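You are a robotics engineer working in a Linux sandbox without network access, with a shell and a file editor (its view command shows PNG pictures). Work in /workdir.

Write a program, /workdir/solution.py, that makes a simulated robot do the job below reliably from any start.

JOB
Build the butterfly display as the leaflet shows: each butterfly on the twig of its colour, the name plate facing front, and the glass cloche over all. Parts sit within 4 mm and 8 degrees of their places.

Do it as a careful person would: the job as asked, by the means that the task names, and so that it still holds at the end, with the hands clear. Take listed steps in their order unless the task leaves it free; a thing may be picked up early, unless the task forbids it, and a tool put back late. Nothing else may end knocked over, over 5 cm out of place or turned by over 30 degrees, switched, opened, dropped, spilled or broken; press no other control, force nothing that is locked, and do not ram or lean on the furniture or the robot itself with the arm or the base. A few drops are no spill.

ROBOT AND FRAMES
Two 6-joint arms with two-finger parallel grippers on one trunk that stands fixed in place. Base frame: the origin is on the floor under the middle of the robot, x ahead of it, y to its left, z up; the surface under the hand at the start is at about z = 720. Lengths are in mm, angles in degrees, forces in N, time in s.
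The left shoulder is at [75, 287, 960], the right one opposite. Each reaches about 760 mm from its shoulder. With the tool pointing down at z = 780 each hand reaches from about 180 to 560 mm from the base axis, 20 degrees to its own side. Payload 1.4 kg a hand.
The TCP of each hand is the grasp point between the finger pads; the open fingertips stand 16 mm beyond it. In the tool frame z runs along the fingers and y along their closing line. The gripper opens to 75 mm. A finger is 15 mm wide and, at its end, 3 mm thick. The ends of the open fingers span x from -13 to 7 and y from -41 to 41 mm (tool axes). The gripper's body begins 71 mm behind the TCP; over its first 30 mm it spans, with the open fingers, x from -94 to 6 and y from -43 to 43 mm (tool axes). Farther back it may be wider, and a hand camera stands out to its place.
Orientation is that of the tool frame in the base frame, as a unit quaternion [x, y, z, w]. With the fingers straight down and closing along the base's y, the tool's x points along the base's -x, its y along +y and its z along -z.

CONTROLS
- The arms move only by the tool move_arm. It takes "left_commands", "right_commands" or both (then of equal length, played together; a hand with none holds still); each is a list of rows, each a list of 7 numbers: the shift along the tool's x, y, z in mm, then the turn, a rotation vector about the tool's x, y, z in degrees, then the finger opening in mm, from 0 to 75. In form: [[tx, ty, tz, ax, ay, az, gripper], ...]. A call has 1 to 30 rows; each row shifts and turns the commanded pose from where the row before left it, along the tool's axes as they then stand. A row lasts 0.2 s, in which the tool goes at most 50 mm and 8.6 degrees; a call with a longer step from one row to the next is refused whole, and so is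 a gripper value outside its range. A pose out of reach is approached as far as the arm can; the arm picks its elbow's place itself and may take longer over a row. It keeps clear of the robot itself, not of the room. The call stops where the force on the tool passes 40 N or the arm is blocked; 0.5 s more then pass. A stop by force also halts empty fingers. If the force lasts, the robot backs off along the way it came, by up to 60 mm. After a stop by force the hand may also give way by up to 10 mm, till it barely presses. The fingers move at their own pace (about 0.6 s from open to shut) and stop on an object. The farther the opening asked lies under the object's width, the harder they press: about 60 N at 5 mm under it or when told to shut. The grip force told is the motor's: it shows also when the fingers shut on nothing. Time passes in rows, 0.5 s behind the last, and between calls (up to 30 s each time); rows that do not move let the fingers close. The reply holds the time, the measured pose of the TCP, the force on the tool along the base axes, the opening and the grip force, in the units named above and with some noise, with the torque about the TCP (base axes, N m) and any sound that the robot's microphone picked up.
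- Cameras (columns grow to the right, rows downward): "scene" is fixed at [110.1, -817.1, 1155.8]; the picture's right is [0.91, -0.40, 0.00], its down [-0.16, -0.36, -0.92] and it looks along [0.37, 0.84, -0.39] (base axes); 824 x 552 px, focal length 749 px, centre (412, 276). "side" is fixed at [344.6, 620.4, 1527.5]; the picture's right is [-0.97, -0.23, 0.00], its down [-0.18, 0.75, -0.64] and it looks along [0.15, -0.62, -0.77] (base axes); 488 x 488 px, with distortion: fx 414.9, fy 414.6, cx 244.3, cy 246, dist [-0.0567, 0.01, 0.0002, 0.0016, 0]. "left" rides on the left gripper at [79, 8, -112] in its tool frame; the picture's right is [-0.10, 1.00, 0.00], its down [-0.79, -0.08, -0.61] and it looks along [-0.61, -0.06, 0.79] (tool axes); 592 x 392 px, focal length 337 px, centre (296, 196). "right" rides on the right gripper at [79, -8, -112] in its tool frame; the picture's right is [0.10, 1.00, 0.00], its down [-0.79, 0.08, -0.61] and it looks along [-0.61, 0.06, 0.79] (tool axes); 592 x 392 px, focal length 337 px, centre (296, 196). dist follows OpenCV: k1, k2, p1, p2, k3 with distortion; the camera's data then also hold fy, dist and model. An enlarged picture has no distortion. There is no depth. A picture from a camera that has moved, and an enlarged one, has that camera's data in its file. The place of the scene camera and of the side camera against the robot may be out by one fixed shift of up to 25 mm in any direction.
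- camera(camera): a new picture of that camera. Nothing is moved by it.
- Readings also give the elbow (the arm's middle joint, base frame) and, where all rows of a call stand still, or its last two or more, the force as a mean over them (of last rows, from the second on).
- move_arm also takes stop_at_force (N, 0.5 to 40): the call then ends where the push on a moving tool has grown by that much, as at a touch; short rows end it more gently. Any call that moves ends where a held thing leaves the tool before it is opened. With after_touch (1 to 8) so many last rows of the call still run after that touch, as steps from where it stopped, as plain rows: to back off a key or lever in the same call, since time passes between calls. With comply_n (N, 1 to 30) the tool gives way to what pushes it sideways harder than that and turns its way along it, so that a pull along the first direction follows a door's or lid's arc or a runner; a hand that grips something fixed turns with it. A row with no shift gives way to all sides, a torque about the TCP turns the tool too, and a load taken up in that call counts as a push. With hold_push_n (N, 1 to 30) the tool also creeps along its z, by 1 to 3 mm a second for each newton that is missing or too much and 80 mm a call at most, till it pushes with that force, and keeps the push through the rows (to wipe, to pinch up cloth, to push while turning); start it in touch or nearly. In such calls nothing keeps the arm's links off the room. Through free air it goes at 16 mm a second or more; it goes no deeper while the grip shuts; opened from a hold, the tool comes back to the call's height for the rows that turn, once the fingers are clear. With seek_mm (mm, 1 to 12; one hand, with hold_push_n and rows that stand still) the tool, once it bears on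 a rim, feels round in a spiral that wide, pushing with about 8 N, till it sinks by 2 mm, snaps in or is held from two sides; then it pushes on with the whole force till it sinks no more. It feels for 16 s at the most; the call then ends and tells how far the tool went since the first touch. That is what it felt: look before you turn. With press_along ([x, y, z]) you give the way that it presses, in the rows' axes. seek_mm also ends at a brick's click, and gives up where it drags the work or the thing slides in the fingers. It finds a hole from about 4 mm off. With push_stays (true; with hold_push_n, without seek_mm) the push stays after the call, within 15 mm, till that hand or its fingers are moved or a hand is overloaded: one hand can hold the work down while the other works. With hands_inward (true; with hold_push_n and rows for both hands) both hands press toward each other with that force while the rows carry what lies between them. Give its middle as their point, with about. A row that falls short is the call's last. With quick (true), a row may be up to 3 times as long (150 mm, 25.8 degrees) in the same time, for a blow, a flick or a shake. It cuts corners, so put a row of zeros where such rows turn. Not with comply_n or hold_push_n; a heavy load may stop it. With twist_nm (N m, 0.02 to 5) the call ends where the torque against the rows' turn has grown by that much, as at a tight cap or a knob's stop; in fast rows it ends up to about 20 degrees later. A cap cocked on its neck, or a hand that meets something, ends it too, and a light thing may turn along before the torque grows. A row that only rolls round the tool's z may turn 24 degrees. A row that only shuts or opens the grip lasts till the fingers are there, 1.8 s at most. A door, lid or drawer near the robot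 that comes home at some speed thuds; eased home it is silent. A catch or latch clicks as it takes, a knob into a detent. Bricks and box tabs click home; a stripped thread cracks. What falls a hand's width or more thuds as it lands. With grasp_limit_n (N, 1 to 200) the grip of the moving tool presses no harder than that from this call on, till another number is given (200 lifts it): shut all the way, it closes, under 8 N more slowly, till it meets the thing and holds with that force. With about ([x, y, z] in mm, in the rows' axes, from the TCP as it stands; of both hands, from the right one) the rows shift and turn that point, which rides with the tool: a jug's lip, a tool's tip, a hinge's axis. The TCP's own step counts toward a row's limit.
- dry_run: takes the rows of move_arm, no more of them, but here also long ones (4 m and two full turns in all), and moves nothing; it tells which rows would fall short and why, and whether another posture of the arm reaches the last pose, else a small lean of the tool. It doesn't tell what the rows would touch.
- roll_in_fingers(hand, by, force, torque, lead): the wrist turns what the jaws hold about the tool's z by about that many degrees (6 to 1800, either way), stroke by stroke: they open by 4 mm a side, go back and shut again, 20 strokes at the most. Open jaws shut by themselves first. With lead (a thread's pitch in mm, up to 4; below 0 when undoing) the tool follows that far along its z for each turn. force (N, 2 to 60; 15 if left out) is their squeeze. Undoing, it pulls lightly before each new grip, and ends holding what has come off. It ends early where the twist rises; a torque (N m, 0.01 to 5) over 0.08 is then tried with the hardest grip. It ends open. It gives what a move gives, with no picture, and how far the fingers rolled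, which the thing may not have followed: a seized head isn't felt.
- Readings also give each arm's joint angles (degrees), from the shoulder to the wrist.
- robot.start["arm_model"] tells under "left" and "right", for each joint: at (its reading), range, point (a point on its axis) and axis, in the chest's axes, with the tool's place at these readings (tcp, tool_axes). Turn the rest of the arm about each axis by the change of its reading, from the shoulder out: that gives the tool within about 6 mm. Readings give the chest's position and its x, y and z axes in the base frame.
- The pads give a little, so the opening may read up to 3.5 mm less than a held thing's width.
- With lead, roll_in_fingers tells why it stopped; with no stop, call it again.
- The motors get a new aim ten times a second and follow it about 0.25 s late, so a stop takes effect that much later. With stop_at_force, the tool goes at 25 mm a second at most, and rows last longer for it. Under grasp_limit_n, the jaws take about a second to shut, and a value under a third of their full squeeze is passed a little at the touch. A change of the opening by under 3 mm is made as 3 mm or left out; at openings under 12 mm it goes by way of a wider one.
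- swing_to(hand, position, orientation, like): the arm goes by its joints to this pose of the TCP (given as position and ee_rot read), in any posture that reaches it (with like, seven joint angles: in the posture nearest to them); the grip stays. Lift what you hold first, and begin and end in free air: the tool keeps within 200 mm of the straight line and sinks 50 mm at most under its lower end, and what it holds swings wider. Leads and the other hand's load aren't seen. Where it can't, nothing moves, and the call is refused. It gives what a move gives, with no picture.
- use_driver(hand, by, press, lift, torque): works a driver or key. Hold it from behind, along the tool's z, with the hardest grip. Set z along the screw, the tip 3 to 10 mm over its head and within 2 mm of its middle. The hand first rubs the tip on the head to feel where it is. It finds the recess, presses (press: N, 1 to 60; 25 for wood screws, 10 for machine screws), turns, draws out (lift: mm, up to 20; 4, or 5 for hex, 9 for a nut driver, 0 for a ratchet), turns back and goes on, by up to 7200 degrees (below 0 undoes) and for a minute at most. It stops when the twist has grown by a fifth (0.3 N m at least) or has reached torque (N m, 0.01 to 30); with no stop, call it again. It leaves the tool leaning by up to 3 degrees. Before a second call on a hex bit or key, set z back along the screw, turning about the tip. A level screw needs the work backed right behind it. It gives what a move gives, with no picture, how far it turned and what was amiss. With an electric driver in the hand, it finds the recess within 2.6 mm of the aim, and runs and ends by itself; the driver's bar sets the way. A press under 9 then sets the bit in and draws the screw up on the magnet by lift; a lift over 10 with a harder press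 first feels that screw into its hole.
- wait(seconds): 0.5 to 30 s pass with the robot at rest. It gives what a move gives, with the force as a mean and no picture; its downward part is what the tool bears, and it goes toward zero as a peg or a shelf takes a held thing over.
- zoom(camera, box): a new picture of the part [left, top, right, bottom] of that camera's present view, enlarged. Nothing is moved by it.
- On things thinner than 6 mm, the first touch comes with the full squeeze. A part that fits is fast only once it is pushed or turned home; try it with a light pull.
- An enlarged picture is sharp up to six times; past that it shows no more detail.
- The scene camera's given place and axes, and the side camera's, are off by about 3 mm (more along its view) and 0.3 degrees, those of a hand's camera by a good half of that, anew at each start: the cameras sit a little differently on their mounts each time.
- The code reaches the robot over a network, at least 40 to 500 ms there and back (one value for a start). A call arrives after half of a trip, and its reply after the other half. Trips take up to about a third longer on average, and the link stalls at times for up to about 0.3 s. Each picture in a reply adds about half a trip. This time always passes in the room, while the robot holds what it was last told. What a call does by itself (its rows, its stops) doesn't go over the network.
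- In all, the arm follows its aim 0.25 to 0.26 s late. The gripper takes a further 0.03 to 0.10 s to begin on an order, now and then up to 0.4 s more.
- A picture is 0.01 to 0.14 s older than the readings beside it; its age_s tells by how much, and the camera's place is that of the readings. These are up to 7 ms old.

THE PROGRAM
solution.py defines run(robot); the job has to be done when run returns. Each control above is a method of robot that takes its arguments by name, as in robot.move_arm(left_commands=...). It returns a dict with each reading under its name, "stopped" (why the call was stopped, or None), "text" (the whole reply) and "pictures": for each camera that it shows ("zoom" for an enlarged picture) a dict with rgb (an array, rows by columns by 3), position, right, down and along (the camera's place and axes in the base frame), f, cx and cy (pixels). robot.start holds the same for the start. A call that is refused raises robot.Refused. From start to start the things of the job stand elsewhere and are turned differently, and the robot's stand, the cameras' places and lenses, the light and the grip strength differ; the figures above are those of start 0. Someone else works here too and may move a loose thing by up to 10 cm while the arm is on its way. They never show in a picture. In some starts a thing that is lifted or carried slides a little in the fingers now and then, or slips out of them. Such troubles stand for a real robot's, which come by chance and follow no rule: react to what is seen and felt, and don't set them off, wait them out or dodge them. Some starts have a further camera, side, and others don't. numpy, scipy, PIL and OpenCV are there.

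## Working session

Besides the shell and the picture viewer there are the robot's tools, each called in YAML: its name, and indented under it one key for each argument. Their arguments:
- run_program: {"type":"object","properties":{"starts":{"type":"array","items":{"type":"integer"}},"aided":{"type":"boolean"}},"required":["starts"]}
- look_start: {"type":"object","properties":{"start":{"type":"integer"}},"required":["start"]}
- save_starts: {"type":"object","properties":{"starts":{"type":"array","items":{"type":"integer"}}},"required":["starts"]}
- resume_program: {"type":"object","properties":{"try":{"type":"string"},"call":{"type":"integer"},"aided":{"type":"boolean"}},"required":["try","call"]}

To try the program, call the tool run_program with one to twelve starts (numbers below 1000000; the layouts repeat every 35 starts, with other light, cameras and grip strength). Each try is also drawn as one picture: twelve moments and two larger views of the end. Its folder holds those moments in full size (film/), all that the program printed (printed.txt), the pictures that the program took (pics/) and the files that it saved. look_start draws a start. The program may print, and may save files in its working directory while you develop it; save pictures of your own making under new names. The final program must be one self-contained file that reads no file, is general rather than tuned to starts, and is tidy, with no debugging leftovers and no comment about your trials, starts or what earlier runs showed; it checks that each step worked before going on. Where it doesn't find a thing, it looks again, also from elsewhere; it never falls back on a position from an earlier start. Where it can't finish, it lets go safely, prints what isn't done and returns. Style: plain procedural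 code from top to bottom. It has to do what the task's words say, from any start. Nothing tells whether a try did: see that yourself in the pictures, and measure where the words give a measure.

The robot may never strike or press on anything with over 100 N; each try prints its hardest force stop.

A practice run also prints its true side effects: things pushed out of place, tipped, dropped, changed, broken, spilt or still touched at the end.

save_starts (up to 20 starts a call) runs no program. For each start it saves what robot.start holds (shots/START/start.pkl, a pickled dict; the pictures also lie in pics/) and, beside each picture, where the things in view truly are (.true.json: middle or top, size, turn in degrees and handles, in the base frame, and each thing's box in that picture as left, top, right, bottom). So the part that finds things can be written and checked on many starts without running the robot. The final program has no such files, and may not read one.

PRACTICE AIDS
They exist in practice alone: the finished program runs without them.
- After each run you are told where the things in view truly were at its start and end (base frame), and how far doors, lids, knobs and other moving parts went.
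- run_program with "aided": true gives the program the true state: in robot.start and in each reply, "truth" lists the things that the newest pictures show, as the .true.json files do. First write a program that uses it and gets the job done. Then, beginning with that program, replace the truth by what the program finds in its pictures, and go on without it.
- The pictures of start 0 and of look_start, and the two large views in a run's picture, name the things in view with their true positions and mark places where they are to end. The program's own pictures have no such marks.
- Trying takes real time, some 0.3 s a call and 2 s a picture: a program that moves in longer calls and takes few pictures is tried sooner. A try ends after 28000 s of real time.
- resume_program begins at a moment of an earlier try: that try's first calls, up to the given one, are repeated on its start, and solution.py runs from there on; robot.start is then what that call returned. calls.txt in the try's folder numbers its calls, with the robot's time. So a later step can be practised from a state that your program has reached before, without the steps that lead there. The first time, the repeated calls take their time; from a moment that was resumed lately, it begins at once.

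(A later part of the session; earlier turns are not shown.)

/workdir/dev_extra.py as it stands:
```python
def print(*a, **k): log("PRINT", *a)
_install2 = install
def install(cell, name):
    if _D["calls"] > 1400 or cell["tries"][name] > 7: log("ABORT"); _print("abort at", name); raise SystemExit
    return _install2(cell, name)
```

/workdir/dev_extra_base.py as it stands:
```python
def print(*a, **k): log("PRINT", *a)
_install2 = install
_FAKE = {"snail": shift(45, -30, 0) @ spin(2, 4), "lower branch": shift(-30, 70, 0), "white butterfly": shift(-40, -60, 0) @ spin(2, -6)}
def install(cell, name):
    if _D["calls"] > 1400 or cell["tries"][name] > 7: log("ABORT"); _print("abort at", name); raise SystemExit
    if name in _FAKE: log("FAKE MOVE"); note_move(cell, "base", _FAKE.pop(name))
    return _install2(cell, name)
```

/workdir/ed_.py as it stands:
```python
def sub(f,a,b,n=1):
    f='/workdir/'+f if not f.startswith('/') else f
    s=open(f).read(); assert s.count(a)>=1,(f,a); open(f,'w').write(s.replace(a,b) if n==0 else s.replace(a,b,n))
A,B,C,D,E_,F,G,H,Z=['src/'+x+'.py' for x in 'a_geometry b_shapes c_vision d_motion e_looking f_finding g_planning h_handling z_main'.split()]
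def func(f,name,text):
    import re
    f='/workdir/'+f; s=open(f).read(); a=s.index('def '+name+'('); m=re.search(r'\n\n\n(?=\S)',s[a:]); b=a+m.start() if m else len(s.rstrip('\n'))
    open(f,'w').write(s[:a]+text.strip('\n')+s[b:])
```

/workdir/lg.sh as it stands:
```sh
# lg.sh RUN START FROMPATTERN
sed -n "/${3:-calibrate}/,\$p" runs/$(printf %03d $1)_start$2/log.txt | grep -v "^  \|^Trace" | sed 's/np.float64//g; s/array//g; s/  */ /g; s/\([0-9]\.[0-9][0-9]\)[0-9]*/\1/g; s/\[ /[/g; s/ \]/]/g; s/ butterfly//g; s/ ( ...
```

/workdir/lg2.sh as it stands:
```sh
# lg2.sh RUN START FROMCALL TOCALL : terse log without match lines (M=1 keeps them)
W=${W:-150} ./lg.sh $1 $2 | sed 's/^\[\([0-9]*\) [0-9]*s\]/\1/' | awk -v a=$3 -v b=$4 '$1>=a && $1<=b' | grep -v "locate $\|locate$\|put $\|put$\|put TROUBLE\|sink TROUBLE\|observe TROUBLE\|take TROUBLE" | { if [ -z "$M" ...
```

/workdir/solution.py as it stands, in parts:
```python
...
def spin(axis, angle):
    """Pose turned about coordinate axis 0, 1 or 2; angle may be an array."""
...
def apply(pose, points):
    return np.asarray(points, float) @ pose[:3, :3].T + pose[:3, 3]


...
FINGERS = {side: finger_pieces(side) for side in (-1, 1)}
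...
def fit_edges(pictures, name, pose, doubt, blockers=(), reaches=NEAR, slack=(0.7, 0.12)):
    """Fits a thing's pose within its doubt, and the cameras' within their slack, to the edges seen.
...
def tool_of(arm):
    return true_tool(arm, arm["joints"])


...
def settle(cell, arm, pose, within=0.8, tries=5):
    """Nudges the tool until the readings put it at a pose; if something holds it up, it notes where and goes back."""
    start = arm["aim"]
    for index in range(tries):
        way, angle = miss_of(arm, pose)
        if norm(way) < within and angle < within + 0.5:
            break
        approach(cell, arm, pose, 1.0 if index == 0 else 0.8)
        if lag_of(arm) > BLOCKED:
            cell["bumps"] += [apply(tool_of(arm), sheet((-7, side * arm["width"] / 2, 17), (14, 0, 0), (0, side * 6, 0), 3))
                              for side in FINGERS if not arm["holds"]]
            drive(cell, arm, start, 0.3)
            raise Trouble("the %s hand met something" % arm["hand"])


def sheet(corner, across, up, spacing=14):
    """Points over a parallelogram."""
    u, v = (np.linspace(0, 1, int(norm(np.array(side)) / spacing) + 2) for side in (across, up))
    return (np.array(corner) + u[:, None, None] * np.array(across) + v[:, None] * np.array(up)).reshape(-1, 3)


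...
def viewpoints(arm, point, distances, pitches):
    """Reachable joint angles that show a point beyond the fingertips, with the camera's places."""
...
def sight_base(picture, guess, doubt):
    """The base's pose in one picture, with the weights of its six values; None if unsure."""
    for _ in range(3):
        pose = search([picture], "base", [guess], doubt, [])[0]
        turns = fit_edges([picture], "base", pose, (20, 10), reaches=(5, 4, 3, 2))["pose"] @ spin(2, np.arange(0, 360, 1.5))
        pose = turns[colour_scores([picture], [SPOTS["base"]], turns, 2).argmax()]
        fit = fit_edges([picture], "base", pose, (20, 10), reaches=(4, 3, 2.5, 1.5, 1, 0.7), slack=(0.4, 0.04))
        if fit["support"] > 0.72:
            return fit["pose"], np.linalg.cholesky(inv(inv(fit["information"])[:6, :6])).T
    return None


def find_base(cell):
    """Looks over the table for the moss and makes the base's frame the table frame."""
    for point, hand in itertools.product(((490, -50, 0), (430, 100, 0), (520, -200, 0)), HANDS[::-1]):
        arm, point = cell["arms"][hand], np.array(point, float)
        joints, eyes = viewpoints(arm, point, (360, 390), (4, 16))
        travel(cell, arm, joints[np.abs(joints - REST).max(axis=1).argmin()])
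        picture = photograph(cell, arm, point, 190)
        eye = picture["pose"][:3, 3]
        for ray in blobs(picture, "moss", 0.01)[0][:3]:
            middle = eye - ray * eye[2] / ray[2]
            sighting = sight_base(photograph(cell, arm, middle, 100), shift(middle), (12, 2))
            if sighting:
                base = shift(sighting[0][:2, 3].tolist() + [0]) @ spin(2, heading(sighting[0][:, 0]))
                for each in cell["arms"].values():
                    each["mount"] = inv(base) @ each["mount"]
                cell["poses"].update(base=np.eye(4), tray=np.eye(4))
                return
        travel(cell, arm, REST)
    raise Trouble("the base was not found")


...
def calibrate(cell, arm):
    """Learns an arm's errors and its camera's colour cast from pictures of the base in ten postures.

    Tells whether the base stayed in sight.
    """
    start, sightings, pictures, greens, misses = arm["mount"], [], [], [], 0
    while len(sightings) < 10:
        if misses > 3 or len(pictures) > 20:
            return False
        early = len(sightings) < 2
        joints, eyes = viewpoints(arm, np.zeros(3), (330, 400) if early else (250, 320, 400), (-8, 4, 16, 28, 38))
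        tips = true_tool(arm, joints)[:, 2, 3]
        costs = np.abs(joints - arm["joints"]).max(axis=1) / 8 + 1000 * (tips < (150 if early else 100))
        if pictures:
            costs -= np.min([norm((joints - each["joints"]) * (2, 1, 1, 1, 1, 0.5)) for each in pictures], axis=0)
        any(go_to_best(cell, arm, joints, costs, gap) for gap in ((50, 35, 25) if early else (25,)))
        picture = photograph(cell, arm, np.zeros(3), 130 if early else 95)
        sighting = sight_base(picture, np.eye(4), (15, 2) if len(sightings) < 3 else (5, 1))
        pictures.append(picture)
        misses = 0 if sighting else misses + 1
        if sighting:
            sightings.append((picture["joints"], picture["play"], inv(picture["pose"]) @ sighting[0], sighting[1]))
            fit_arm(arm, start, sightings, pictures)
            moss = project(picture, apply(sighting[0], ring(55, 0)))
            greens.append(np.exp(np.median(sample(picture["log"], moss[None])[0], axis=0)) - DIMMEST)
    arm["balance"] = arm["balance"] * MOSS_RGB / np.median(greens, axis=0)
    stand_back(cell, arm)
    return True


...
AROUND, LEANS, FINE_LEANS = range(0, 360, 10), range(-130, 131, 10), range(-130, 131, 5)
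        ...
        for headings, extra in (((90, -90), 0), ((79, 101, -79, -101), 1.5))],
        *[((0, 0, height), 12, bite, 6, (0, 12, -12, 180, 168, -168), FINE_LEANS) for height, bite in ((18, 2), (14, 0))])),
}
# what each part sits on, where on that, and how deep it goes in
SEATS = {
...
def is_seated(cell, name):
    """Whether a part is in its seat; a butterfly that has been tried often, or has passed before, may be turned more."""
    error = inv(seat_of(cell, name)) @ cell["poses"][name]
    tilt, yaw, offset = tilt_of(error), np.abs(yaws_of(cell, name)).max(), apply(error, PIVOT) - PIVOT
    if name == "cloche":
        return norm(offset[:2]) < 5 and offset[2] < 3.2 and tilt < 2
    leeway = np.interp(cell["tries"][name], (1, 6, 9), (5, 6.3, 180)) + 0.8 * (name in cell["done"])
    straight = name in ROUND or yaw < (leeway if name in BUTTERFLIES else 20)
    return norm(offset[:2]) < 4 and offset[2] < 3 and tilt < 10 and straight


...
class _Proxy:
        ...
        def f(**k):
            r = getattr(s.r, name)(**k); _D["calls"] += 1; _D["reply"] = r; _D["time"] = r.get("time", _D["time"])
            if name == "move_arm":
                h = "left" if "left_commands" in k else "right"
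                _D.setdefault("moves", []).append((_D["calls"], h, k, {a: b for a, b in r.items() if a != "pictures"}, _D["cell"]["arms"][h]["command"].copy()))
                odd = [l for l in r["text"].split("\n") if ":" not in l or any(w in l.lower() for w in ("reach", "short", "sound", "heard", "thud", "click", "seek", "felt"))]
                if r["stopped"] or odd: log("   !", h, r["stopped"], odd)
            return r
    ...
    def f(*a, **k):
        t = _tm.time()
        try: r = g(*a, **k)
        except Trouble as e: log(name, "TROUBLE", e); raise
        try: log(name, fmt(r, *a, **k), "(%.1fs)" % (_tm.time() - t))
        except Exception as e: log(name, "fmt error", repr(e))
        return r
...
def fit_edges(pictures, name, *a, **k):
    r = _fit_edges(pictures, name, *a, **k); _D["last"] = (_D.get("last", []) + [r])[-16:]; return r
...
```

```bash
cd /workdir; python3 build.py final; awk 'length>120 {print FILENAME": "FNR": "length}' src/*.py; python3 - <<'E'
import ast,collections
src=open('/workdir/solution.py').read(); t=ast.parse(src)
loads=collections.Counter(n.id for n in ast.walk(t) if isinstance(n,ast.Name) and isinstance(n.ctx,ast.Load))
for n in t.body:
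    names=[n.name] if isinstance(n,(ast.FunctionDef,ast.ClassDef)) else [x.id for tg in getattr(n,'targets',[]) for x in ast.walk(tg) if isinstance(x,ast.Name)]
    for x in names:
        if not loads[x]: print('unused global',x)
    if isinstance(n,ast.FunctionDef):
        l={x.id for x in ast.walk(n) if isinstance(x,ast.Name) and isinstance(x.ctx,ast.Load)}
        s={x.id for x in ast.walk(n) if isinstance(x,ast.Name) and isinstance(x.ctx,ast.Store)}|{a.arg for f in ast.walk(n) if isinstance(f,ast.FunctionDef) for a in f.args.args}
        if s-l-{'_'}: print(n.name,s-l-{'_'})
E
cat src/b_shapes.py
```

```text
2382 lines
src/d_motion.py: 135: 124
src/e_looking.py: 88: 124
src/g_planning.py: 37: 124
src/h_handling.py: 341: 121
find_base {'eyes'}
calibrate {'eyes'}
unused global run


# ------------------------------------------------------------------ shapes

def thinned(points, spacing):
    """Indices of about one point for each cube of that size."""
    return np.unique(np.round(points[:, :3] / spacing), axis=0, return_index=True)[1]


def solid(points, colour=None, spacing=2.0, rough=0.0):
    """A convex piece with its planes and with samples of its edges and its skin.

    rough tells by how many mm the real outline may differ from the piece's.
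    """
    hull = ConvexHull(points)
    edges, skin = [], []
    for face, corners in enumerate(hull.simplices):
        normal, (a, b, c) = hull.equations[face, :3], hull.points[corners]
        count = int(max(norm(b - a), norm(c - a)) / spacing * 1.5) + 2
        u, v = np.array(np.triu_indices(count + 1)) / count
        spots = a + np.outer(u, b - a) + np.outer(1 - v, c - a)
        skin.append(np.c_[spots, np.tile(normal, (len(spots), 1))])
        for corner, other in enumerate(hull.neighbors[face]):
            beside = hull.equations[other, :3]
            if other > face and normal @ beside < 0.9999:
                start, end = hull.points[np.delete(corners, corner)]
                count = int(norm(end - start) / spacing) + 1
                edges += [np.r_[start + (end - start) * share, unit(end - start), normal, beside]
                          for share in (np.arange(count) + 0.5) / count]
    skin, corners = np.concatenate(skin), hull.points[hull.vertices]
    middle = (corners.min(axis=0) + corners.max(axis=0)) / 2
    return dict(planes=np.unique(hull.equations.round(4), axis=0), corners=corners,
                middle=np.r_[middle, 1], size=norm(corners - middle).max(), colour=colour, rough=rough,
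                edges=np.array(edges), skin=skin[thinned(skin, spacing)])


def ring(radius, height, at=(0, 0), sides=24):
    angles = np.arange(sides) * 2 * np.pi / sides
    return np.c_[at[0] + radius * np.cos(angles), at[1] + radius * np.sin(angles),
                 np.full(sides, height)]


def lathe(profile, colour=None, at=(0, 0), sides=24, spacing=2.0, rough=0.0):
    """A round piece from (radius, height) pairs."""
    return solid(np.concatenate([ring(*step, at, sides) for step in profile]), colour, spacing, rough)


def disc(radius, height, colour, at=(0, 0)):
    return lathe([(radius, height - 0.03), (radius, height + 0.03)], colour, at)


def box(xs, ys, zs, colour=None, spacing=2.0):
    return solid(list(itertools.product(xs, ys, zs)), colour, spacing)


def slot(x, y, z, half_x, half_y):
    return box((x - half_x, x + half_x), (y - half_y, y + half_y), (z - 0.03, z + 0.03), "hole")


def prism(outline, heights, colour):
    return solid([(*corner, height) for corner in outline for height in heights], colour)


def depth_in(piece, points):
    """How far points lie inside a piece; below zero they lie outside."""
    return -(points @ piece["planes"][:, :3].T + piece["planes"][:, 3]).max(axis=1)


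def shape(pieces, *bounds):
    """Joins pieces and keeps the samples that no other piece covers; bounds widen what it rests on."""
    joined = dict(pieces=pieces)
    for kind, cover in (("edges", 0.1), ("skin", 0.01)):
        samples = np.concatenate([piece[kind] for piece in pieces])
        owner = np.repeat(np.arange(len(pieces)), [len(piece[kind]) for piece in pieces])
        bare = np.max([depth_in(piece, samples[:, :3]) for piece in pieces], axis=0) < cover
        joined[kind], joined[kind + "_owner"] = samples[bare], owner[bare]
    joined["colours"] = np.array([piece["colour"] or "" for piece in pieces])
    joined["rough"] = np.array([piece["rough"] if piece["colour"] else np.inf for piece in pieces])
    corners = np.concatenate([piece["corners"] for piece in pieces] + list(bounds))
    joined["middle"] = (corners.min(axis=0) + corners.max(axis=0)) / 2
    joined["radius"] = norm(corners - joined["middle"]).max()
    joined["hull"] = solid(corners[thinned(corners, 3)], spacing=50)
    joined["cloud"] = joined["skin"][thinned(joined["skin"], 2.5 + joined["radius"] / 150), :3]
    return joined


def key_outline(half):
    """The branches' pegs and sockets: a square with two corners cut off."""
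    return np.array([(1, 1), (1, -1), (-0.29, -1), (-1, -0.29), (-1, 0.29), (-0.29, 1)]) * half


def polar(radius, angle):
    return radius * np.array([np.cos(np.radians(angle)), np.sin(np.radians(angle))])


LOWER_SLEEVES = {"green": (48, -32, 46.8), "white": (48, 32, 46.8),
                 "orange": (52, -90, 46.8), "blue": (52, 90, 46.8)}
UPPER_SLEEVES = {"purple": (0, 0, 70), "teal": (40, -58, 50.4), "pink": (40, 58, 50.4),
                 "red": (40, -132, 50.4), "yellow": (40, 132, 50.4)}
RINGS = {"fir cone": (-34, -43), "toadstool": (-34, 43), "snail": (-34, 0)}
SLOT_X, TRUNK_X = -59.55, 4.0


def branch_shape(trunk, sleeves):
    pieces = trunk + [prism(key_outline(6.5), (0, 12.5), "wood")]
    for colour, (radius, angle, top) in sleeves.items():
        at = polar(radius, angle)
        pieces += [lathe([(6.1, top - 12), (6.1, top)], colour, at),
                   disc(2.4, top, "hole", at),
                   lathe([(5.9, top - 15.5), (5.9, top - 12)], None, at, 12)]
        if radius:
            joints = [apply(spin(2, angle) @ shift(out, 0, height) @ spin(1, 70), ring(size, 0, sides=10))
                      for out, height, size in ((8, top - 26, 5.3), (radius / 2 + 3, top - 21.5, 4.5),
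                                                (radius, top - 13, 3.4))]
            pieces += [solid(np.r_[joints[0], joints[1]], "twig", 3, 0.8),
                       solid(np.r_[joints[1], joints[2]], "twig", 3, 0.8)]
    return shape(pieces)


def butterfly_shape(colour):
    fore = [(1, 39.4), (1, 41.5), (12.1, 57.2), (15.5, 56.7), (18.7, 55), (21, 52.2), (22.2, 48.5),
            (21.8, 45), (20.3, 41.8), (17.8, 39.3)]
    hind = [(1, 41), (2.6, 28.5), (6.5, 27.4), (10.3, 28.3), (13.3, 30.5), (15.2, 33.7), (15.4, 37),
            (14.3, 41)]
    patch = [(2, 36), (4, 30.5), (9, 31), (16.5, 43), (17, 49), (11, 52.5), (2, 41.5)]
    pieces = [lathe([(6, 12), (6, 21.5), (2.7, 25.5)], "brown"),
              lathe([(1.3, 0), (2, 3), (2, 12.5)], "pin", sides=12, spacing=1),
              lathe([(0.9, 25), (1.7, 43), (1.1, 48.3)], "black", sides=8, rough=0.2)]
    for side in (-1, 1):
        for corners, half, shade, rough in ((fore, 0.35, "wing", 0.4), (hind, 0.2, "wing", 0.4),
                                            (patch, 0.4, colour, np.inf)):
            corners = [(x, side * y, z) for y, z in corners for x in (-half, half)]
            pieces.append(solid(corners, shade, rough=rough))
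    return shape(pieces)


def ornament_shape(pieces, *bounds):
    return shape([*pieces, lathe([(1.6, 0), (3, 3.5), (3, 9.5)], "wood", sides=16, spacing=1)], *bounds)


def whorl(first, last):
    """The snail's spiral tube between two angles from its mouth."""
    mouth = apply(shift(3.36, 0, -15.6) @ spin(0, 90), ring(1, 0, sides=16) * (9.25, 7.1, 1))
    return solid(np.concatenate([apply(shift(0, 0, 31.6) @ spin(2, angle), mouth * np.exp(-angle / 706))
                                 for angle in range(first, last + 1, 20 + first // 40)]), "shell", rough=0.3)


def base_shape():
    pieces = [lathe([(73.1, 0), (76, -12)], "moss", sides=90, spacing=6),
              lathe([(99.4, -23), (96.5, -8), (93, -4)], "mahogany", sides=36, spacing=4, rough=np.inf),
              lathe([(95.6, TRAY), (99.3, -30), (100, -22)], "mahogany", sides=96, spacing=6.6, rough=0.4),
              slot(SLOT_X, 0, 0, 3, 28.5), slot(TRUNK_X, 0, 0, 6.9, 6.9)]
    for at, colour in zip(RINGS.values(), ("brown", "red", "yellow")):
        pieces += [disc(6.16, 0.15, colour, at), disc(3.27, 0.18, "hole", at)]
    return shape(pieces)


def tray_shape():
    """The racks and stands that are fixed on the tray."""
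    blocks = [((x - 11, x + 11), (y - 95, y + 95), -20) for x, y in RACKS]
    blocks += [((x - 20, x + 20), (y - 20, y + 20), -20) for x, y in STANDS.values()]
    blocks += [((-151, -129), (-36, 36), -24), ((-111, -89), (265, 415), -22)]
    holes = [disc(2.4, -20, "hole", at) for at in RACK_HOLES] + [slot(-140, 0, -24, 3, 28.5)]
    holes += [slot(x, y, -20, 6.9, 6.9) for x, y in STANDS.values()]
    return shape([box(xs, ys, (TRAY, top), "wood", 3) for xs, ys, top in blocks] + holes)


RACKS = ((55, -215), (-20, -260), (-95, -305))
RACK_HOLES = [(x, y + step) for x, y in RACKS for step in (-75, 0, 75)]
STANDS = {"lower branch": (-85, 190), "upper branch": (75, 180)}
FINGERTIP = [(5.5, 37.5, 15.7), (5.5, 39.9, 15.7), (-6.5, 37.5, 15.5), (6.5, 43.3, -3.9), (6.5, 37.5, -3.9)]
SHAPES = {
    "base": base_shape(),
    "tray": tray_shape(),
    "fingertips": shape([solid([(x, side * y, z) for x, y, z in FINGERTIP], "finger", 1) for side in (-1, 1)]),
    "fir cone": ornament_shape([lathe([(4, 9.3), (8.2, 12.3), (10.3, 17), (10.7, 22), (9.9, 28), (6.9, 36.5),
                                       (2.6, 43)], "scales", rough=1.0)]),
    "toadstool": ornament_shape([lathe([(12.5, 30), (12.3, 33), (9.8, 37), (5, 40), (1, 41)], "red"),
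                                 lathe([(6.8, 8), (5.4, 30.5)], "stem")]),
    "snail": ornament_shape([whorl(120, 400), whorl(0, 160), whorl(360, 770), whorl(720, 1500),
                             lathe([(6, 8), (6, 12)], "olive")], ring(11, 12), ring(11, 31)),
    "name plate": shape([box((-2.5, 2.5), (-28, 28), (0, 29), "black"),
                         box((-2.53, -2.47), (-25, 25), (10, 27), "gold")]),
    "lower branch": branch_shape([lathe([(14.3, 12), (13.8, 38), (12.8, 64)], "bark", spacing=3, rough=0.3),
                                  disc(12.7, 64, "wood"),
                                  prism(key_outline(6.9), (64, 64.06), "hole")], LOWER_SLEEVES),
    "upper branch": branch_shape([lathe([(12.8, 12), (10.8, 33), (8.3, 54.5)], "bark", spacing=3, rough=0.4)],
                                 UPPER_SLEEVES),
    "cloche": shape([lathe([(7, 190), (13, 195), (13, 207), (6, 212.5)], "knob", rough=0.4),
                     lathe([(81.75, 0.47), (81.75, 0.53)], "rim", sides=90, spacing=4),
                     lathe([(83, 1), (83, 128), (77, 149), (59, 167), (32, 179), (5, 183)], None,
                           sides=36, spacing=5)]),
    **{colour + " butterfly": butterfly_shape(colour) for colour in (*LOWER_SLEEVES, *UPPER_SLEEVES)},
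}


def finger_pieces(side):
    """One finger with its slide, shut, in the tool's frame."""
    cuts = [(16, -6, 3), (0, -22, 8), (-30, -50, 21), (-57, -96, 28), (-85, -96, 28)]
    return [solid([(x, side * y, z) for z, back, thick in cuts[first:last]
                   for x in (back, 6.5) for y in (0, thick)], spacing=8)
            for first, last in ((0, 2), (1, 3), (2, 4), (3, 5))]


FINGERS = {side: finger_pieces(side) for side in (-1, 1)}
PALM = [box((-96, 7), (-45, 45), (-100, -68), spacing=12),
        lathe([(30, -85), (30, -195)], at=(-43, 0), sides=10, spacing=12),
        box((62, 104), (-28, 28), (-143, -96), spacing=12),
        box((-20, 70), (-14, 14), (-133, -107), spacing=12)]
ARM_PIECES = {2: box((-35, 280), (-38, 38), (-20, 95), spacing=16),
              3: box((-35, 110), (-38, 38), (-35, 75), spacing=16)}


def hand_pieces(opening):
    """The gripper's pieces, each with its place in the tool's frame."""
    fingers = [(piece, shift(0, side * opening / 2, 0)) for side in FINGERS for piece in FINGERS[side]]
    return fingers + [(piece, np.eye(4)) for piece in PALM]


HAND_CORNERS = np.concatenate([apply(place, piece["corners"]) for piece, place in hand_pieces(30)])


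def arm_pieces(arm, joints, opening):
    """The pieces of a whole arm, each with its place in the table frame."""
    frames = links(arm["hand"], joints + arm["offsets"])
    tool = true_tool(arm, joints)
    return ([(piece, tool @ place) for piece, place in hand_pieces(opening)]
            + [(piece, arm["mount"] @ frames[link]) for link, piece in ARM_PIECES.items()])


def placed_pieces(name, pose):
    """The pieces of a thing that hide what is behind them."""
    return [(piece, pose) for piece in SHAPES[name]["pieces"] if name != "cloche"]
```

```bash
cd /workdir && cat > /tmp/e.py <<'E'
import sys; sys.path.insert(0,'/workdir')
from ed_ import *
sub(D,'''            cell["bumps"] += [apply(tool_of(arm), sheet((-7, side * arm["width"] / 2, 17), (14, 0, 0), (0, side * 6, 0), 3))
                              for side in FINGERS if not arm["holds"]]
''','''            tips = [sheet((-7, side * arm["width"] / 2, 17), (14, 0, 0), (0, side * 6, 0), 3) for side in FINGERS]
            cell["bumps"] += [apply(tool_of(arm), tip) for tip in tips if not arm["holds"]]
''')
sub(E_,'''        turns = fit_edges([picture], "base", pose, (20, 10), reaches=(5, 4, 3, 2))["pose"] @ spin(2, np.arange(0, 360, 1.5))
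''','''        pose = fit_edges([picture], "base", pose, (20, 10), reaches=(5, 4, 3, 2))["pose"]
        turns = pose @ spin(2, np.arange(0, 360, 1.5))
''')
sub(G,'''        *[((0, 0, height), 12, bite, 6, (0, 12, -12, 180, 168, -168), FINE_LEANS) for height, bite in ((18, 2), (14, 0))])),
''','''        *[((0, 0, height), 12, bite, 6, (0, 12, -12, 180, 168, -168), FINE_LEANS)
          for height, bite in ((18, 2), (14, 0))])),
''')
sub(H,'''"""Whether a part is in its seat; a butterfly that has been tried often, or has passed before, may be turned more."""''','''"""Whether a part is in its seat; a butterfly that was set often, or has passed before, may be turned more."""''')
sub(E_,'joints, eyes = viewpoints(arm, point, (360, 390), (4, 16))','joints, _ = viewpoints(arm, point, (360, 390), (4, 16))')
sub(E_,'joints, eyes = viewpoints(arm, np.zeros(3), (330','joints, _ = viewpoints(arm, np.zeros(3), (330')
E
python3 /tmp/e.py; awk 'length>120 {print FILENAME": "FNR": "length}' src/*.py; python3 build.py; export OMP_NUM_THREADS=1; python3 -c "
import ast;ast.parse(open('solution.py').read())"; rm -f log.txt
```

```text
2488 lines
```

run_program:
  starts: [280,283,284,285,286,287]

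```text
start 280: the program ran to its end; ended at 1245 s after 906 calls; force stops 0; side effects: none; picture: runs/045_start280/film.png
truly, at the start (base frame, mm): round cloche base middle [496.0, -50.0, 747.0], turned -90.0 degrees; lower branch middle [428.0, 141.0, 765.0], turned -90.0 degrees; blue butterfly middle [474.0, -310.0, 763.0], turned -90.0 degrees; orange butterfly middle [549.0, -340.0, 763.0], turned -90.0 degrees; white butterfly middle [399.0, -354.0, 763.0], turned -90.0 degrees; green butterfly middle [550.0, -190.0, 763.0], turned -90.0 degrees; upper branch middle [336.0, 126.0, 764.0], turned -72.0 degrees; yellow butterfly middle [399.0, -429.0, 763.0], turned -90.0 degrees; red butterfly middle [550.0, -265.0, 763.0], turned -90.0 degrees; pink butterfly middle [399.0, -279.0, 763.0], turned -90.0 degrees; teal butterfly middle [474.0, -385.0, 763.0], turned -90.0 degrees; purple butterfly middle [475.0, -235.0, 763.0], turned -90.0 degrees; snail shell middle [435.0, 267.0, 744.0], turned -57.0 degrees; toadstool middle [363.0, 394.0, 750.0], turned -180.0 degrees; fir cone middle [348.0, 285.0, 751.0], turned 143.0 degrees; butterfly name plate middle [356.0, -49.0, 748.0], turned -90.0 degrees
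truly, at the end (base frame, mm): round cloche base middle [496.0, -50.0, 747.0], turned -90.0 degrees; lower branch middle [516.0, -51.0, 784.0], turned -91.0 degrees; blue butterfly middle [502.0, 3.0, 816.0], turned -92.0 degrees; orange butterfly middle [498.0, -101.0, 816.0], turned -91.0 degrees; white butterfly middle [542.0, -24.0, 816.0], turned -92.0 degrees; green butterfly middle [540.0, -78.0, 816.0], turned -91.0 degrees; upper branch middle [497.0, -50.0, 837.0], turned -90.0 degrees; yellow butterfly middle [473.0, -20.0, 870.0], turned -90.0 degrees; red butterfly middle [474.0, -80.0, 870.0], turned -90.0 degrees; pink butterfly middle [520.0, -16.0, 870.0], turned -91.0 degrees; teal butterfly middle [522.0, -84.0, 870.0], turned -89.0 degrees; purple butterfly middle [499.0, -50.0, 889.0], turned -90.0 degrees; snail shell middle [462.0, -49.0, 773.0], turned -148.0 degrees; toadstool middle [462.0, -7.0, 778.0], turned -101.0 degrees; fir cone middle [462.0, -92.0, 779.0], turned 172.0 degrees; butterfly name plate middle [436.0, -50.0, 772.0], turned -90.0 degrees

start 283: the program ran to its end; ended at 1332 s after 896 calls; force stops 0; side effects: none; picture: runs/045_start283/film.png
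truly, at the start (base frame, mm): round cloche base middle [522.0, 0.0, 747.0], turned -90.0 degrees; lower branch middle [453.0, 190.0, 765.0], turned -90.0 degrees; blue butterfly middle [502.0, -260.0, 763.0], turned -90.0 degrees; orange butterfly middle [577.0, -290.0, 763.0], turned -90.0 degrees; white butterfly middle [427.0, -305.0, 763.0], turned -90.0 degrees; green butterfly middle [577.0, -140.0, 763.0], turned -90.0 degrees; upper branch middle [594.0, 180.0, 768.0], turned -90.0 degrees; yellow butterfly middle [427.0, -380.0, 763.0], turned -90.0 degrees; red butterfly middle [577.0, -215.0, 763.0], turned -90.0 degrees; pink butterfly middle [427.0, -230.0, 763.0], turned -90.0 degrees; teal butterfly middle [502.0, -335.0, 763.0], turned -90.0 degrees; purple butterfly middle [502.0, -185.0, 763.0], turned -90.0 degrees; snail shell middle [505.0, 465.0, 735.0], turned -18.0 degrees; toadstool middle [382.0, 328.0, 750.0], turned -58.0 degrees; fir cone middle [394.0, 458.0, 742.0], turned -117.0 degrees; butterfly name plate middle [382.0, 0.0, 748.0], turned -90.0 degrees
truly, at the end (base frame, mm): round cloche base middle [522.0, 0.0, 747.0], turned -90.0 degrees; lower branch middle [543.0, 0.0, 784.0], turned -90.0 degrees; blue butterfly middle [528.0, 52.0, 816.0], turned -89.0 degrees; orange butterfly middle [526.0, -50.0, 816.0], turned -89.0 degrees; white butterfly middle [569.0, 25.0, 816.0], turned -90.0 degrees; green butterfly middle [569.0, -25.0, 816.0], turned -88.0 degrees; upper branch middle [523.0, 0.0, 837.0], turned -90.0 degrees; yellow butterfly middle [501.0, 29.0, 870.0], turned -89.0 degrees; red butterfly middle [500.0, -29.0, 870.0], turned -89.0 degrees; pink butterfly middle [549.0, 33.0, 870.0], turned -85.0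 degrees; teal butterfly middle [546.0, -35.0, 870.0], turned -92.0 degrees; purple butterfly middle [528.0, 0.0, 889.0], turned -89.0 degrees; snail shell middle [488.0, 0.0, 773.0], turned -23.0 degrees; toadstool middle [488.0, 43.0, 778.0], turned 41.0 degrees; fir cone middle [488.0, -43.0, 779.0], turned -70.0 degrees; butterfly name plate middle [463.0, 0.0, 771.0], turned -90.0 degrees

start 284: the program ran to its end; ended at 1232 s after 856 calls; force stops 0; side effects: none; picture: runs/045_start284/film.png
truly, at the start (base frame, mm): round cloche base middle [479.0, -51.0, 747.0], turned -92.0 degrees; lower branch middle [417.0, 142.0, 765.0], turned -92.0 degrees; blue butterfly middle [449.0, -310.0, 763.0], turned -92.0 degrees; orange butterfly middle [522.0, -343.0, 763.0], turned -92.0 degrees; white butterfly middle [372.0, -352.0, 763.0], turned -92.0 degrees; green butterfly middle [528.0, -193.0, 763.0], turned -92.0 degrees; upper branch middle [557.0, 126.0, 768.0], turned -92.0 degrees; yellow butterfly middle [369.0, -427.0, 763.0], turned -92.0 degrees; red butterfly middle [525.0, -268.0, 763.0], turned -92.0 degrees; pink butterfly middle [375.0, -277.0, 763.0], turned -92.0 degrees; teal butterfly middle [446.0, -385.0, 763.0], turned -92.0 degrees; purple butterfly middle [451.0, -235.0, 763.0], turned -92.0 degrees; snail shell middle [451.0, 463.0, 731.0], turned 35.0 degrees; toadstool middle [342.0, 269.0, 750.0], turned -174.0 degrees; fir cone middle [425.0, 340.0, 751.0], turned 113.0 degrees; butterfly name plate middle [339.0, -45.0, 748.0], turned -92.0 degrees
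truly, at the end (base frame, mm): round cloche base middle [478.0, -51.0, 747.0], turned -92.0 degrees; lower branch middle [498.0, -52.0, 784.0], turned -94.0 degrees; blue butterfly middle [484.0, 0.0, 816.0], turned -96.0 degrees; orange butterfly middle [479.0, -102.0, 816.0], turned -93.0 degrees; white butterfly middle [523.0, -26.0, 816.0], turned -96.0 degrees; green butterfly middle [521.0, -77.0, 816.0], turned -95.0 degrees; upper branch middle [480.0, -51.0, 837.0], turned -93.0 degrees; yellow butterfly middle [458.0, -22.0, 870.0], turned -91.0 degrees; red butterfly middle [455.0, -79.0, 870.0], turned -93.0 degrees; pink butterfly middle [504.0, -19.0, 870.0], turned -92.0 degrees; teal butterfly middle [504.0, -86.0, 870.0], turned -95.0 degrees; purple butterfly middle [483.0, -52.0, 889.0], turned -93.0 degrees; snail shell middle [445.0, -50.0, 773.0], turned -136.0 degrees; toadstool middle [446.0, -6.0, 778.0], turned -49.0 degrees; fir cone middle [443.0, -92.0, 779.0], turned 6.0 degrees; butterfly name plate middle [419.0, -48.0, 771.0], turned -92.0 degrees

start 285: the program ran to its end; ended at 1499 s after 852 calls; force stops 0; side effects: none; picture: runs/045_start285/film.png
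truly, at the start (base frame, mm): round cloche base middle [522.0, 0.0, 747.0], turned -90.0 degrees; lower branch middle [453.0, 190.0, 765.0], turned -90.0 degrees; blue butterfly middle [502.0, -260.0, 763.0], turned -90.0 degrees; orange butterfly middle [577.0, -290.0, 763.0], turned -90.0 degrees; white butterfly middle [427.0, -305.0, 763.0], turned -90.0 degrees; green butterfly middle [577.0, -140.0, 763.0], turned -90.0 degrees; upper branch middle [594.0, 180.0, 768.0], turned -90.0 degrees; yellow butterfly middle [427.0, -380.0, 763.0], turned -90.0 degrees; red butterfly middle [577.0, -215.0, 763.0], turned -90.0 degrees; pink butterfly middle [427.0, -230.0, 763.0], turned -90.0 degrees; teal butterfly middle [502.0, -335.0, 763.0], turned -90.0 degrees; purple butterfly middle [502.0, -185.0, 763.0], turned -90.0 degrees; snail shell middle [530.0, 216.0, 744.0], turned -84.0 degrees; toadstool middle [449.0, 378.0, 750.0], turned 149.0 degrees; fir cone middle [478.0, 480.0, 742.0], turned 51.0 degrees; butterfly name plate middle [382.0, 0.0, 748.0], turned -90.0 degrees
truly, at the end (base frame, mm): round cloche base middle [522.0, 0.0, 747.0], turned -90.0 degrees; lower branch middle [542.0, 0.0, 784.0], turned -90.0 degrees; blue butterfly middle [527.0, 50.0, 816.0], turned -88.0 degrees; orange butterfly middle [526.0, -52.0, 816.0], turned -89.0 degrees; white butterfly middle [565.0, 24.0, 816.0], turned -90.0 degrees; green butterfly middle [567.0, -26.0, 816.0], turned -89.0 degrees; upper branch middle [523.0, 0.0, 837.0], turned -88.0 degrees; yellow butterfly middle [497.0, 30.0, 870.0], turned -88.0 degrees; red butterfly middle [502.0, -30.0, 870.0], turned -88.0 degrees; pink butterfly middle [545.0, 33.0, 870.0], turned -88.0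 degrees; teal butterfly middle [548.0, -34.0, 870.0], turned -88.0 degrees; purple butterfly middle [525.0, -1.0, 889.0], turned -88.0 degrees; snail shell middle [488.0, 0.0, 773.0], turned 141.0 degrees; toadstool middle [488.0, 43.0, 778.0], turned 100.0 degrees; fir cone middle [488.0, -43.0, 779.0], turned -70.0 degrees; butterfly name plate middle [462.0, -1.0, 771.0], turned -90.0 degrees

start 286: the program ran to its end; ended at 1231 s after 826 calls; force stops 0; side effects: none; picture: runs/045_start286/film.png
truly, at the start (base frame, mm): round cloche base middle [522.0, 50.0, 747.0], turned -90.0 degrees; lower branch middle [480.0, 218.0, 754.0], turned 174.0 degrees; blue butterfly middle [502.0, -210.0, 763.0], turned -90.0 degrees; orange butterfly middle [577.0, -240.0, 763.0], turned -90.0 degrees; white butterfly middle [427.0, -255.0, 763.0], turned -90.0 degrees; green butterfly middle [577.0, -90.0, 763.0], turned -90.0 degrees; upper branch middle [594.0, 230.0, 768.0], turned -90.0 degrees; yellow butterfly middle [427.0, -330.0, 763.0], turned -90.0 degrees; red butterfly middle [577.0, -165.0, 763.0], turned -90.0 degrees; pink butterfly middle [427.0, -180.0, 763.0], turned -90.0 degrees; teal butterfly middle [502.0, -285.0, 763.0], turned -90.0 degrees; purple butterfly middle [502.0, -135.0, 763.0], turned -90.0 degrees; snail shell middle [371.0, 370.0, 744.0], turned -114.0 degrees; toadstool middle [464.0, 381.0, 750.0], turned -7.0 degrees; fir cone middle [453.0, 532.0, 742.0], turned -151.0 degrees; butterfly name plate middle [382.0, 50.0, 748.0], turned -90.0 degrees
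truly, at the end (base frame, mm): round cloche base middle [522.0, 50.0, 747.0], turned -90.0 degrees; lower branch middle [531.0, -224.0, 756.0], turned -173.0 degrees; blue butterfly middle [449.0, -107.0, 734.0], turned -77.0 degrees; orange butterfly middle [442.0, -151.0, 741.0], turned -86.0 degrees; white butterfly middle [491.0, -128.0, 747.0], turned -119.0 degrees; green butterfly middle [632.0, -368.0, 734.0], turned -92.0 degrees; upper branch middle [594.0, 230.0, 768.0], turned -90.0 degrees; yellow butterfly middle [427.0, -330.0, 763.0], turned -90.0 degrees; red butterfly middle [578.0, -164.0, 763.0], turned 100.0 degrees; pink butterfly middle [425.0, -178.0, 763.0], turned -87.0 degrees; teal butterfly middle [502.0, -285.0, 763.0], turned -90.0 degrees; purple butterfly middle [468.0, -151.0, 734.0], turned -53.0 degrees; snail shell middle [488.0, 49.0, 773.0], turned 5.0 degrees; toadstool middle [488.0, 93.0, 778.0], turned -65.0 degrees; fir cone middle [488.0, 7.0, 779.0], turned 140.0 degrees; butterfly name plate middle [463.0, 49.0, 771.0], turned -90.0 degrees
abort at green butterfly

start 287: the program ran to its end; ended at 1445 s after 1038 calls; force stops 0; side effects: none; picture: runs/045_start287/film.png
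truly, at the start (base frame, mm): round cloche base middle [419.0, -159.0, 747.0], turned -90.0 degrees; lower branch middle [350.0, 31.0, 765.0], turned -90.0 degrees; blue butterfly middle [400.0, -419.0, 763.0], turned -90.0 degrees; orange butterfly middle [476.0, -449.0, 763.0], turned -90.0 degrees; white butterfly middle [326.0, -464.0, 763.0], turned -90.0 degrees; green butterfly middle [475.0, -299.0, 763.0], turned -90.0 degrees; upper branch middle [439.0, 47.0, 764.0], turned 122.0 degrees; yellow butterfly middle [326.0, -539.0, 763.0], turned -90.0 degrees; red butterfly middle [475.0, -374.0, 763.0], turned -90.0 degrees; pink butterfly middle [325.0, -389.0, 763.0], turned -90.0 degrees; teal butterfly middle [401.0, -494.0, 763.0], turned -90.0 degrees; purple butterfly middle [400.0, -344.0, 763.0], turned -90.0 degrees; snail shell middle [342.0, 322.0, 735.0], turned -71.0 degrees; toadstool middle [280.0, 246.0, 750.0], turned -147.0 degrees; fir cone middle [275.0, 128.0, 751.0], turned -44.0 degrees; butterfly name plate middle [279.0, -159.0, 748.0], turned -90.0 degrees
truly, at the end (base frame, mm): round cloche base middle [419.0, -159.0, 747.0], turned -90.0 degrees; lower branch middle [440.0, -159.0, 784.0], turned -89.0 degrees; blue butterfly middle [424.0, -108.0, 816.0], turned -89.0 degrees; orange butterfly middle [426.0, -212.0, 816.0], turned -90.0 degrees; white butterfly middle [462.0, -134.0, 816.0], turned -90.0 degrees; green butterfly middle [466.0, -183.0, 816.0], turned -89.0 degrees; upper branch middle [420.0, -159.0, 837.0], turned -90.0 degrees; yellow butterfly middle [395.0, -128.0, 870.0], turned -94.0 degrees; red butterfly middle [396.0, -189.0, 870.0], turned -90.0 degrees; pink butterfly middle [445.0, -127.0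, 870.0], turned -89.0 degrees; teal butterfly middle [445.0, -193.0, 870.0], turned -89.0 degrees; purple butterfly middle [424.0, -159.0, 889.0], turned -90.0 degrees; snail shell middle [385.0, -159.0, 773.0], turned 160.0 degrees; toadstool middle [385.0, -116.0, 778.0], turned 103.0 degrees; fir cone middle [386.0, -201.0, 779.0], turned -27.0 degrees; butterfly name plate middle [360.0, -159.0, 771.0], turned -90.0 degrees
```

```bash
cd /workdir; for s in 280 283 284 285 286 287; do echo == $s; grep -hE "DROP|PRINT|ABORT| ! |STOP" runs/045_start$s/log.txt | grep -v "PRINT calls" | cut -c1-150 | head -14; done
```

```text
== 280
[470 661s] PRINT orange butterfly: it does not go in; trying again
[906 1245s] PRINT The display is complete.
== 283
[896 1332s] PRINT The display is complete.
== 284
[462 693s] PRINT orange butterfly: it does not go in; trying again
[856 1232s] PRINT The display is complete.
== 285
[852 1499s] PRINT The display is complete.
== 286
[130 219s] PRINT fir cone: it does not go in; trying again
[375 564s] PRINT blue butterfly: it does not go in; trying again
[444 649s] PRINT white butterfly: it does not go in; trying again
[493 712s] PRINT green butterfly: a pose is out of the right arm's reach; trying again
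[499 718s] PRINT green butterfly: a pose is out of the right arm's reach; trying again
[604 866s] PRINT green butterfly: the lower branch is not seen where it was; trying again
[617 891s] PRINT green butterfly: the lower branch is not seen where it was; trying again
[630 912s] PRINT green butterfly: the lower branch is not seen where it was; trying again
[643 935s] PRINT green butterfly: the lower branch is not seen where it was; trying again
[656 957s] PRINT green butterfly: the lower branch is not seen where it was; trying again
[664 971s] plan green butterfly merit -65 left [ 1  0 16] y-89 p50 STOP [  55. -140.  -31.    0.    0.   80.] (1.5s)
[673 991s] PRINT green butterfly: the left hand met something; trying again
[674 992s] plan green butterfly merit -113 left [ 1  2 16] y-89 p57 STOP [ -95. -305.  -31.    0.    0.   60.] (4.2s)
[701 1030s] PRINT green butterfly: it does not go in; trying again
== 287
[132 212s] PRINT fir cone: it does not go in; trying again
[163 246s] PRINT fir cone: it does not go in; trying again
[197 289s] PRINT fir cone: it does not go in; trying again
[204 298s] PRINT fir cone: it has turned in the fingers; trying again
[227 328s] PRINT fir cone: it does not go in; trying again
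[229 331s] plan fir cone merit -17 right [ 1 -2 18] y157 p-30 STOP [-150. -125.  -36.   -0.   -0.  110.] (2.0s)
[242 354s] plan fir cone merit -27 right [ 3  0 22] y-180 p-80 STOP [-146. -104.  -26.   77.   64.  -77.] (6.3s)
[1038 1445s] PRINT The display is complete.
```

```bash
cd /workdir && W=130 ./lg2.sh 45 286 468 606
```

```text
469 #146 lower branch s0.81 tilt 0.7 yaw -0.8
469 fit_held #147 s0.77 d[-0.1 -0.4 0. -1.1 -0.1 0.1]
469 off [-0.1 -1.4 0.8 -1.3 -0.1 0.8]
469 sink [-1. 0.3 -0.2]
474 #148 lower branch s0.82 tilt 0.5 yaw -0.9
474 is_seated white True [-0.4 -1.4 0.2 0.4 -2.1 1.4]
474 ===== green
478 is_seated green False [12.9 -114.1 -52.6 -0.4 -0.6 1.1]
478 plan green merit -33 right [0 -1 20] y79 p40
484 is_seated green False [13.1 -112.7 -53.9 -0.5 -0.5 0.8]
491 take width 10.4
493 PRINT green: a pose is out of the right arm's reach; trying again
494 plan green merit -15 right [0 0 19] y80 p40
499 #153 lower branch s0.79 tilt 0.5 yaw -0.7
499 fit_held #154 s0.69 d[-0.6 -2. 2.1 -0. -0.1 -0.]
499 off [-4.9 -3.2 20.8 -0.5 0.4 0.1]
499 PRINT green: a pose is out of the right arm's reach; trying again
500 plan green merit -19 right [3 3 19] y80 p40
506 #155 lower branch s0.77 tilt 0.6 yaw -0.7
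506 fit_held #156 s0.69 d[-0.4 -0.3 0.4 -0.3 -0.2 0.]
506 off [1. 2. 29.8 -0.4 -0.4 -0.1]
512 #157 lower branch s0.76 tilt 0.5 yaw -0.8
512 fit_held #158 s0.65 d[0.8 -0.8 0.3 -0.5 -0.3 -0.]
512 off [0.5 0.3 17.5 -0.9 -0.7 -0.]
514 #159 lower branch s0.76 tilt 0.5 yaw -0.8
514 fit_held #160 s0.67 d[-0.1 0.3 -0.1 0.6 0.3 -0.]
514 off [0.4 0.6 17.5 -0.3 -0.5 -0.]
522 #161 lower branch s0.71 tilt 0.5 yaw -0.3
522 fit_held #162 s0.64 d[-0.5 0.9 -0. 0.8 -0.4 -0.]
522 off [-0.2 0.4 5.6 0.5 -0.8 -0.5]
525 #163 lower branch s0.72 tilt 0.7 yaw -0.6
525 fit_held #164 s0.61 d[0.7 0.9 -0.3 -1.3 -1.3 0.]
525 off [0.2 -0.4 1.4 -1.8 -0.6 -0.1]
525 sink [0.2 -0.3 0.8]
530 #165 lower branch s0.72 tilt 0.4 yaw -0.3
530 is_seated green True [-0.1 0.7 0.4 -1.4 -2. 4.]
530 ===== orange
534 guesses orange [0.62 0.62 0.61 0.61 0.39 0.38 0.37 0.33 0.31 0.23 0.16 0.11 0.04] (([55., -291., -3.]), 'tilt 0')
534 is_seated orange False [52.5 -239.3 -51.9 -0.5 0.4 -0.]
534 plan orange merit -19 right [0 -1 20] y79 p35
539 is_seated orange False [52.3 -237.1 -52.1 -0.3 -0. -0.5]
548 take width 10.4
553 #178 lower branch s0.76 tilt 0.6 yaw -0.2
553 fit_held #179 s0.72 d[0.5 -3.2 3. -0.9 -0.9 0.]
553 off [-1.4 -0.1 28.2 -1.3 -1.5 0.3]
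556 #180 lower branch s0.75 tilt 0.5 yaw -0.2
556 fit_held #181 s0.74 d[-0.3 -0.2 0.3 -0.9 0.2 -0.]
556 off [0.5 -0.6 16.8 -1. 0.5 -0.]
558 #182 lower branch s0.77 tilt 0.6 yaw -0.2
558 fit_held #183 s0.73 d[0. 0.4 -0.2 0. -0.1 0.]
558 off [0.5 -0.7 16.9 -1. 0.5 0.]
564 #184 lower branch s0.72 tilt 0.3 yaw -0.0
564 fit_held #185 s0.70 d[0.3 1.3 -0.5 1.2 -0.3 0.]
564 off [0.8 1.1 6. 1.7 0.3 -0.2]
567 #186 lower branch s0.71 tilt 1.9 yaw -0.8
567 fit_held #187 s0.74 d[-0.4 -0.6 -0.8 -0.5 0.9 -0.]
567 off [-0.8 -0.2 -0.9 -1.4 0.4 0.5]
567 sink [-0.6 -0.4 0.2]
572 #188 lower branch s0.70 tilt 0.4 yaw -1.0
572 is_seated orange True [-0.8 1. -0.3 4.9 0.8 2.9]
583 follow_base [0. 0. 0. 0. 0. 0.] fit [-0.3 -0.1 0. 0. -0. -0.2] s0.83
583 #190 base s0.82 tilt 0.0 yaw 0.0
583 is_seated fir cone True [2.9 1. -1.3 4.9 -1.7 -109.9]
583 #192 base s0.83 tilt 0.0 yaw 0.0
583 is_seated snail True [-0.5 -0. 0.7 1.5 1.5 10.5]
583 #194 base s0.83 tilt 0.0 yaw 0.0
583 is_seated toadstool True [-0.9 -0.1 -0.4 -0.3 0.9 40.9]
583 #196 base s0.82 tilt 0.0 yaw 0.0
583 is_seated name plate True [0.4 -0.7 0.1 -0.2 0.5 0.3]
583 #198 lower branch s0.76 tilt 0.4 yaw -1.2
583 is_seated blue True [0.1 -0.7 0.2 -0.6 3. 2.2]
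583 #200 lower branch s0.77 tilt 0.4 yaw -1.2
583 is_seated white True [1. -0.1 0.1 2.2 1.6 1.7]
583 #202 lower branch s0.77 tilt 0.4 yaw -1.2
583 is_seated green False [-0.1 0.1 0.1 -1.1 3.5 6.7]
583 #204 lower branch s0.76 tilt 0.4 yaw -1.2
583 is_seated orange True [-0.1 0.8 0.1 4. 0.3 3.5]
583 review
583 ===== green
588 #206 lower branch s0.85 tilt 0.5 yaw -1.0
588 is_seated green False [-0.1 -0.1 -0.4 -0.9 3.4 5.4]
588 plan green merit -25 left [0 0 18] y-90 p50
593 is_seated green False [-0.3 -0.2 -1.4 -1. 3.5 5.3]
599 take width 10.9
604 registered #210 [603, 604] lower branch NONE
604 PRINT green: the lower branch is not seen where it was; trying again
```

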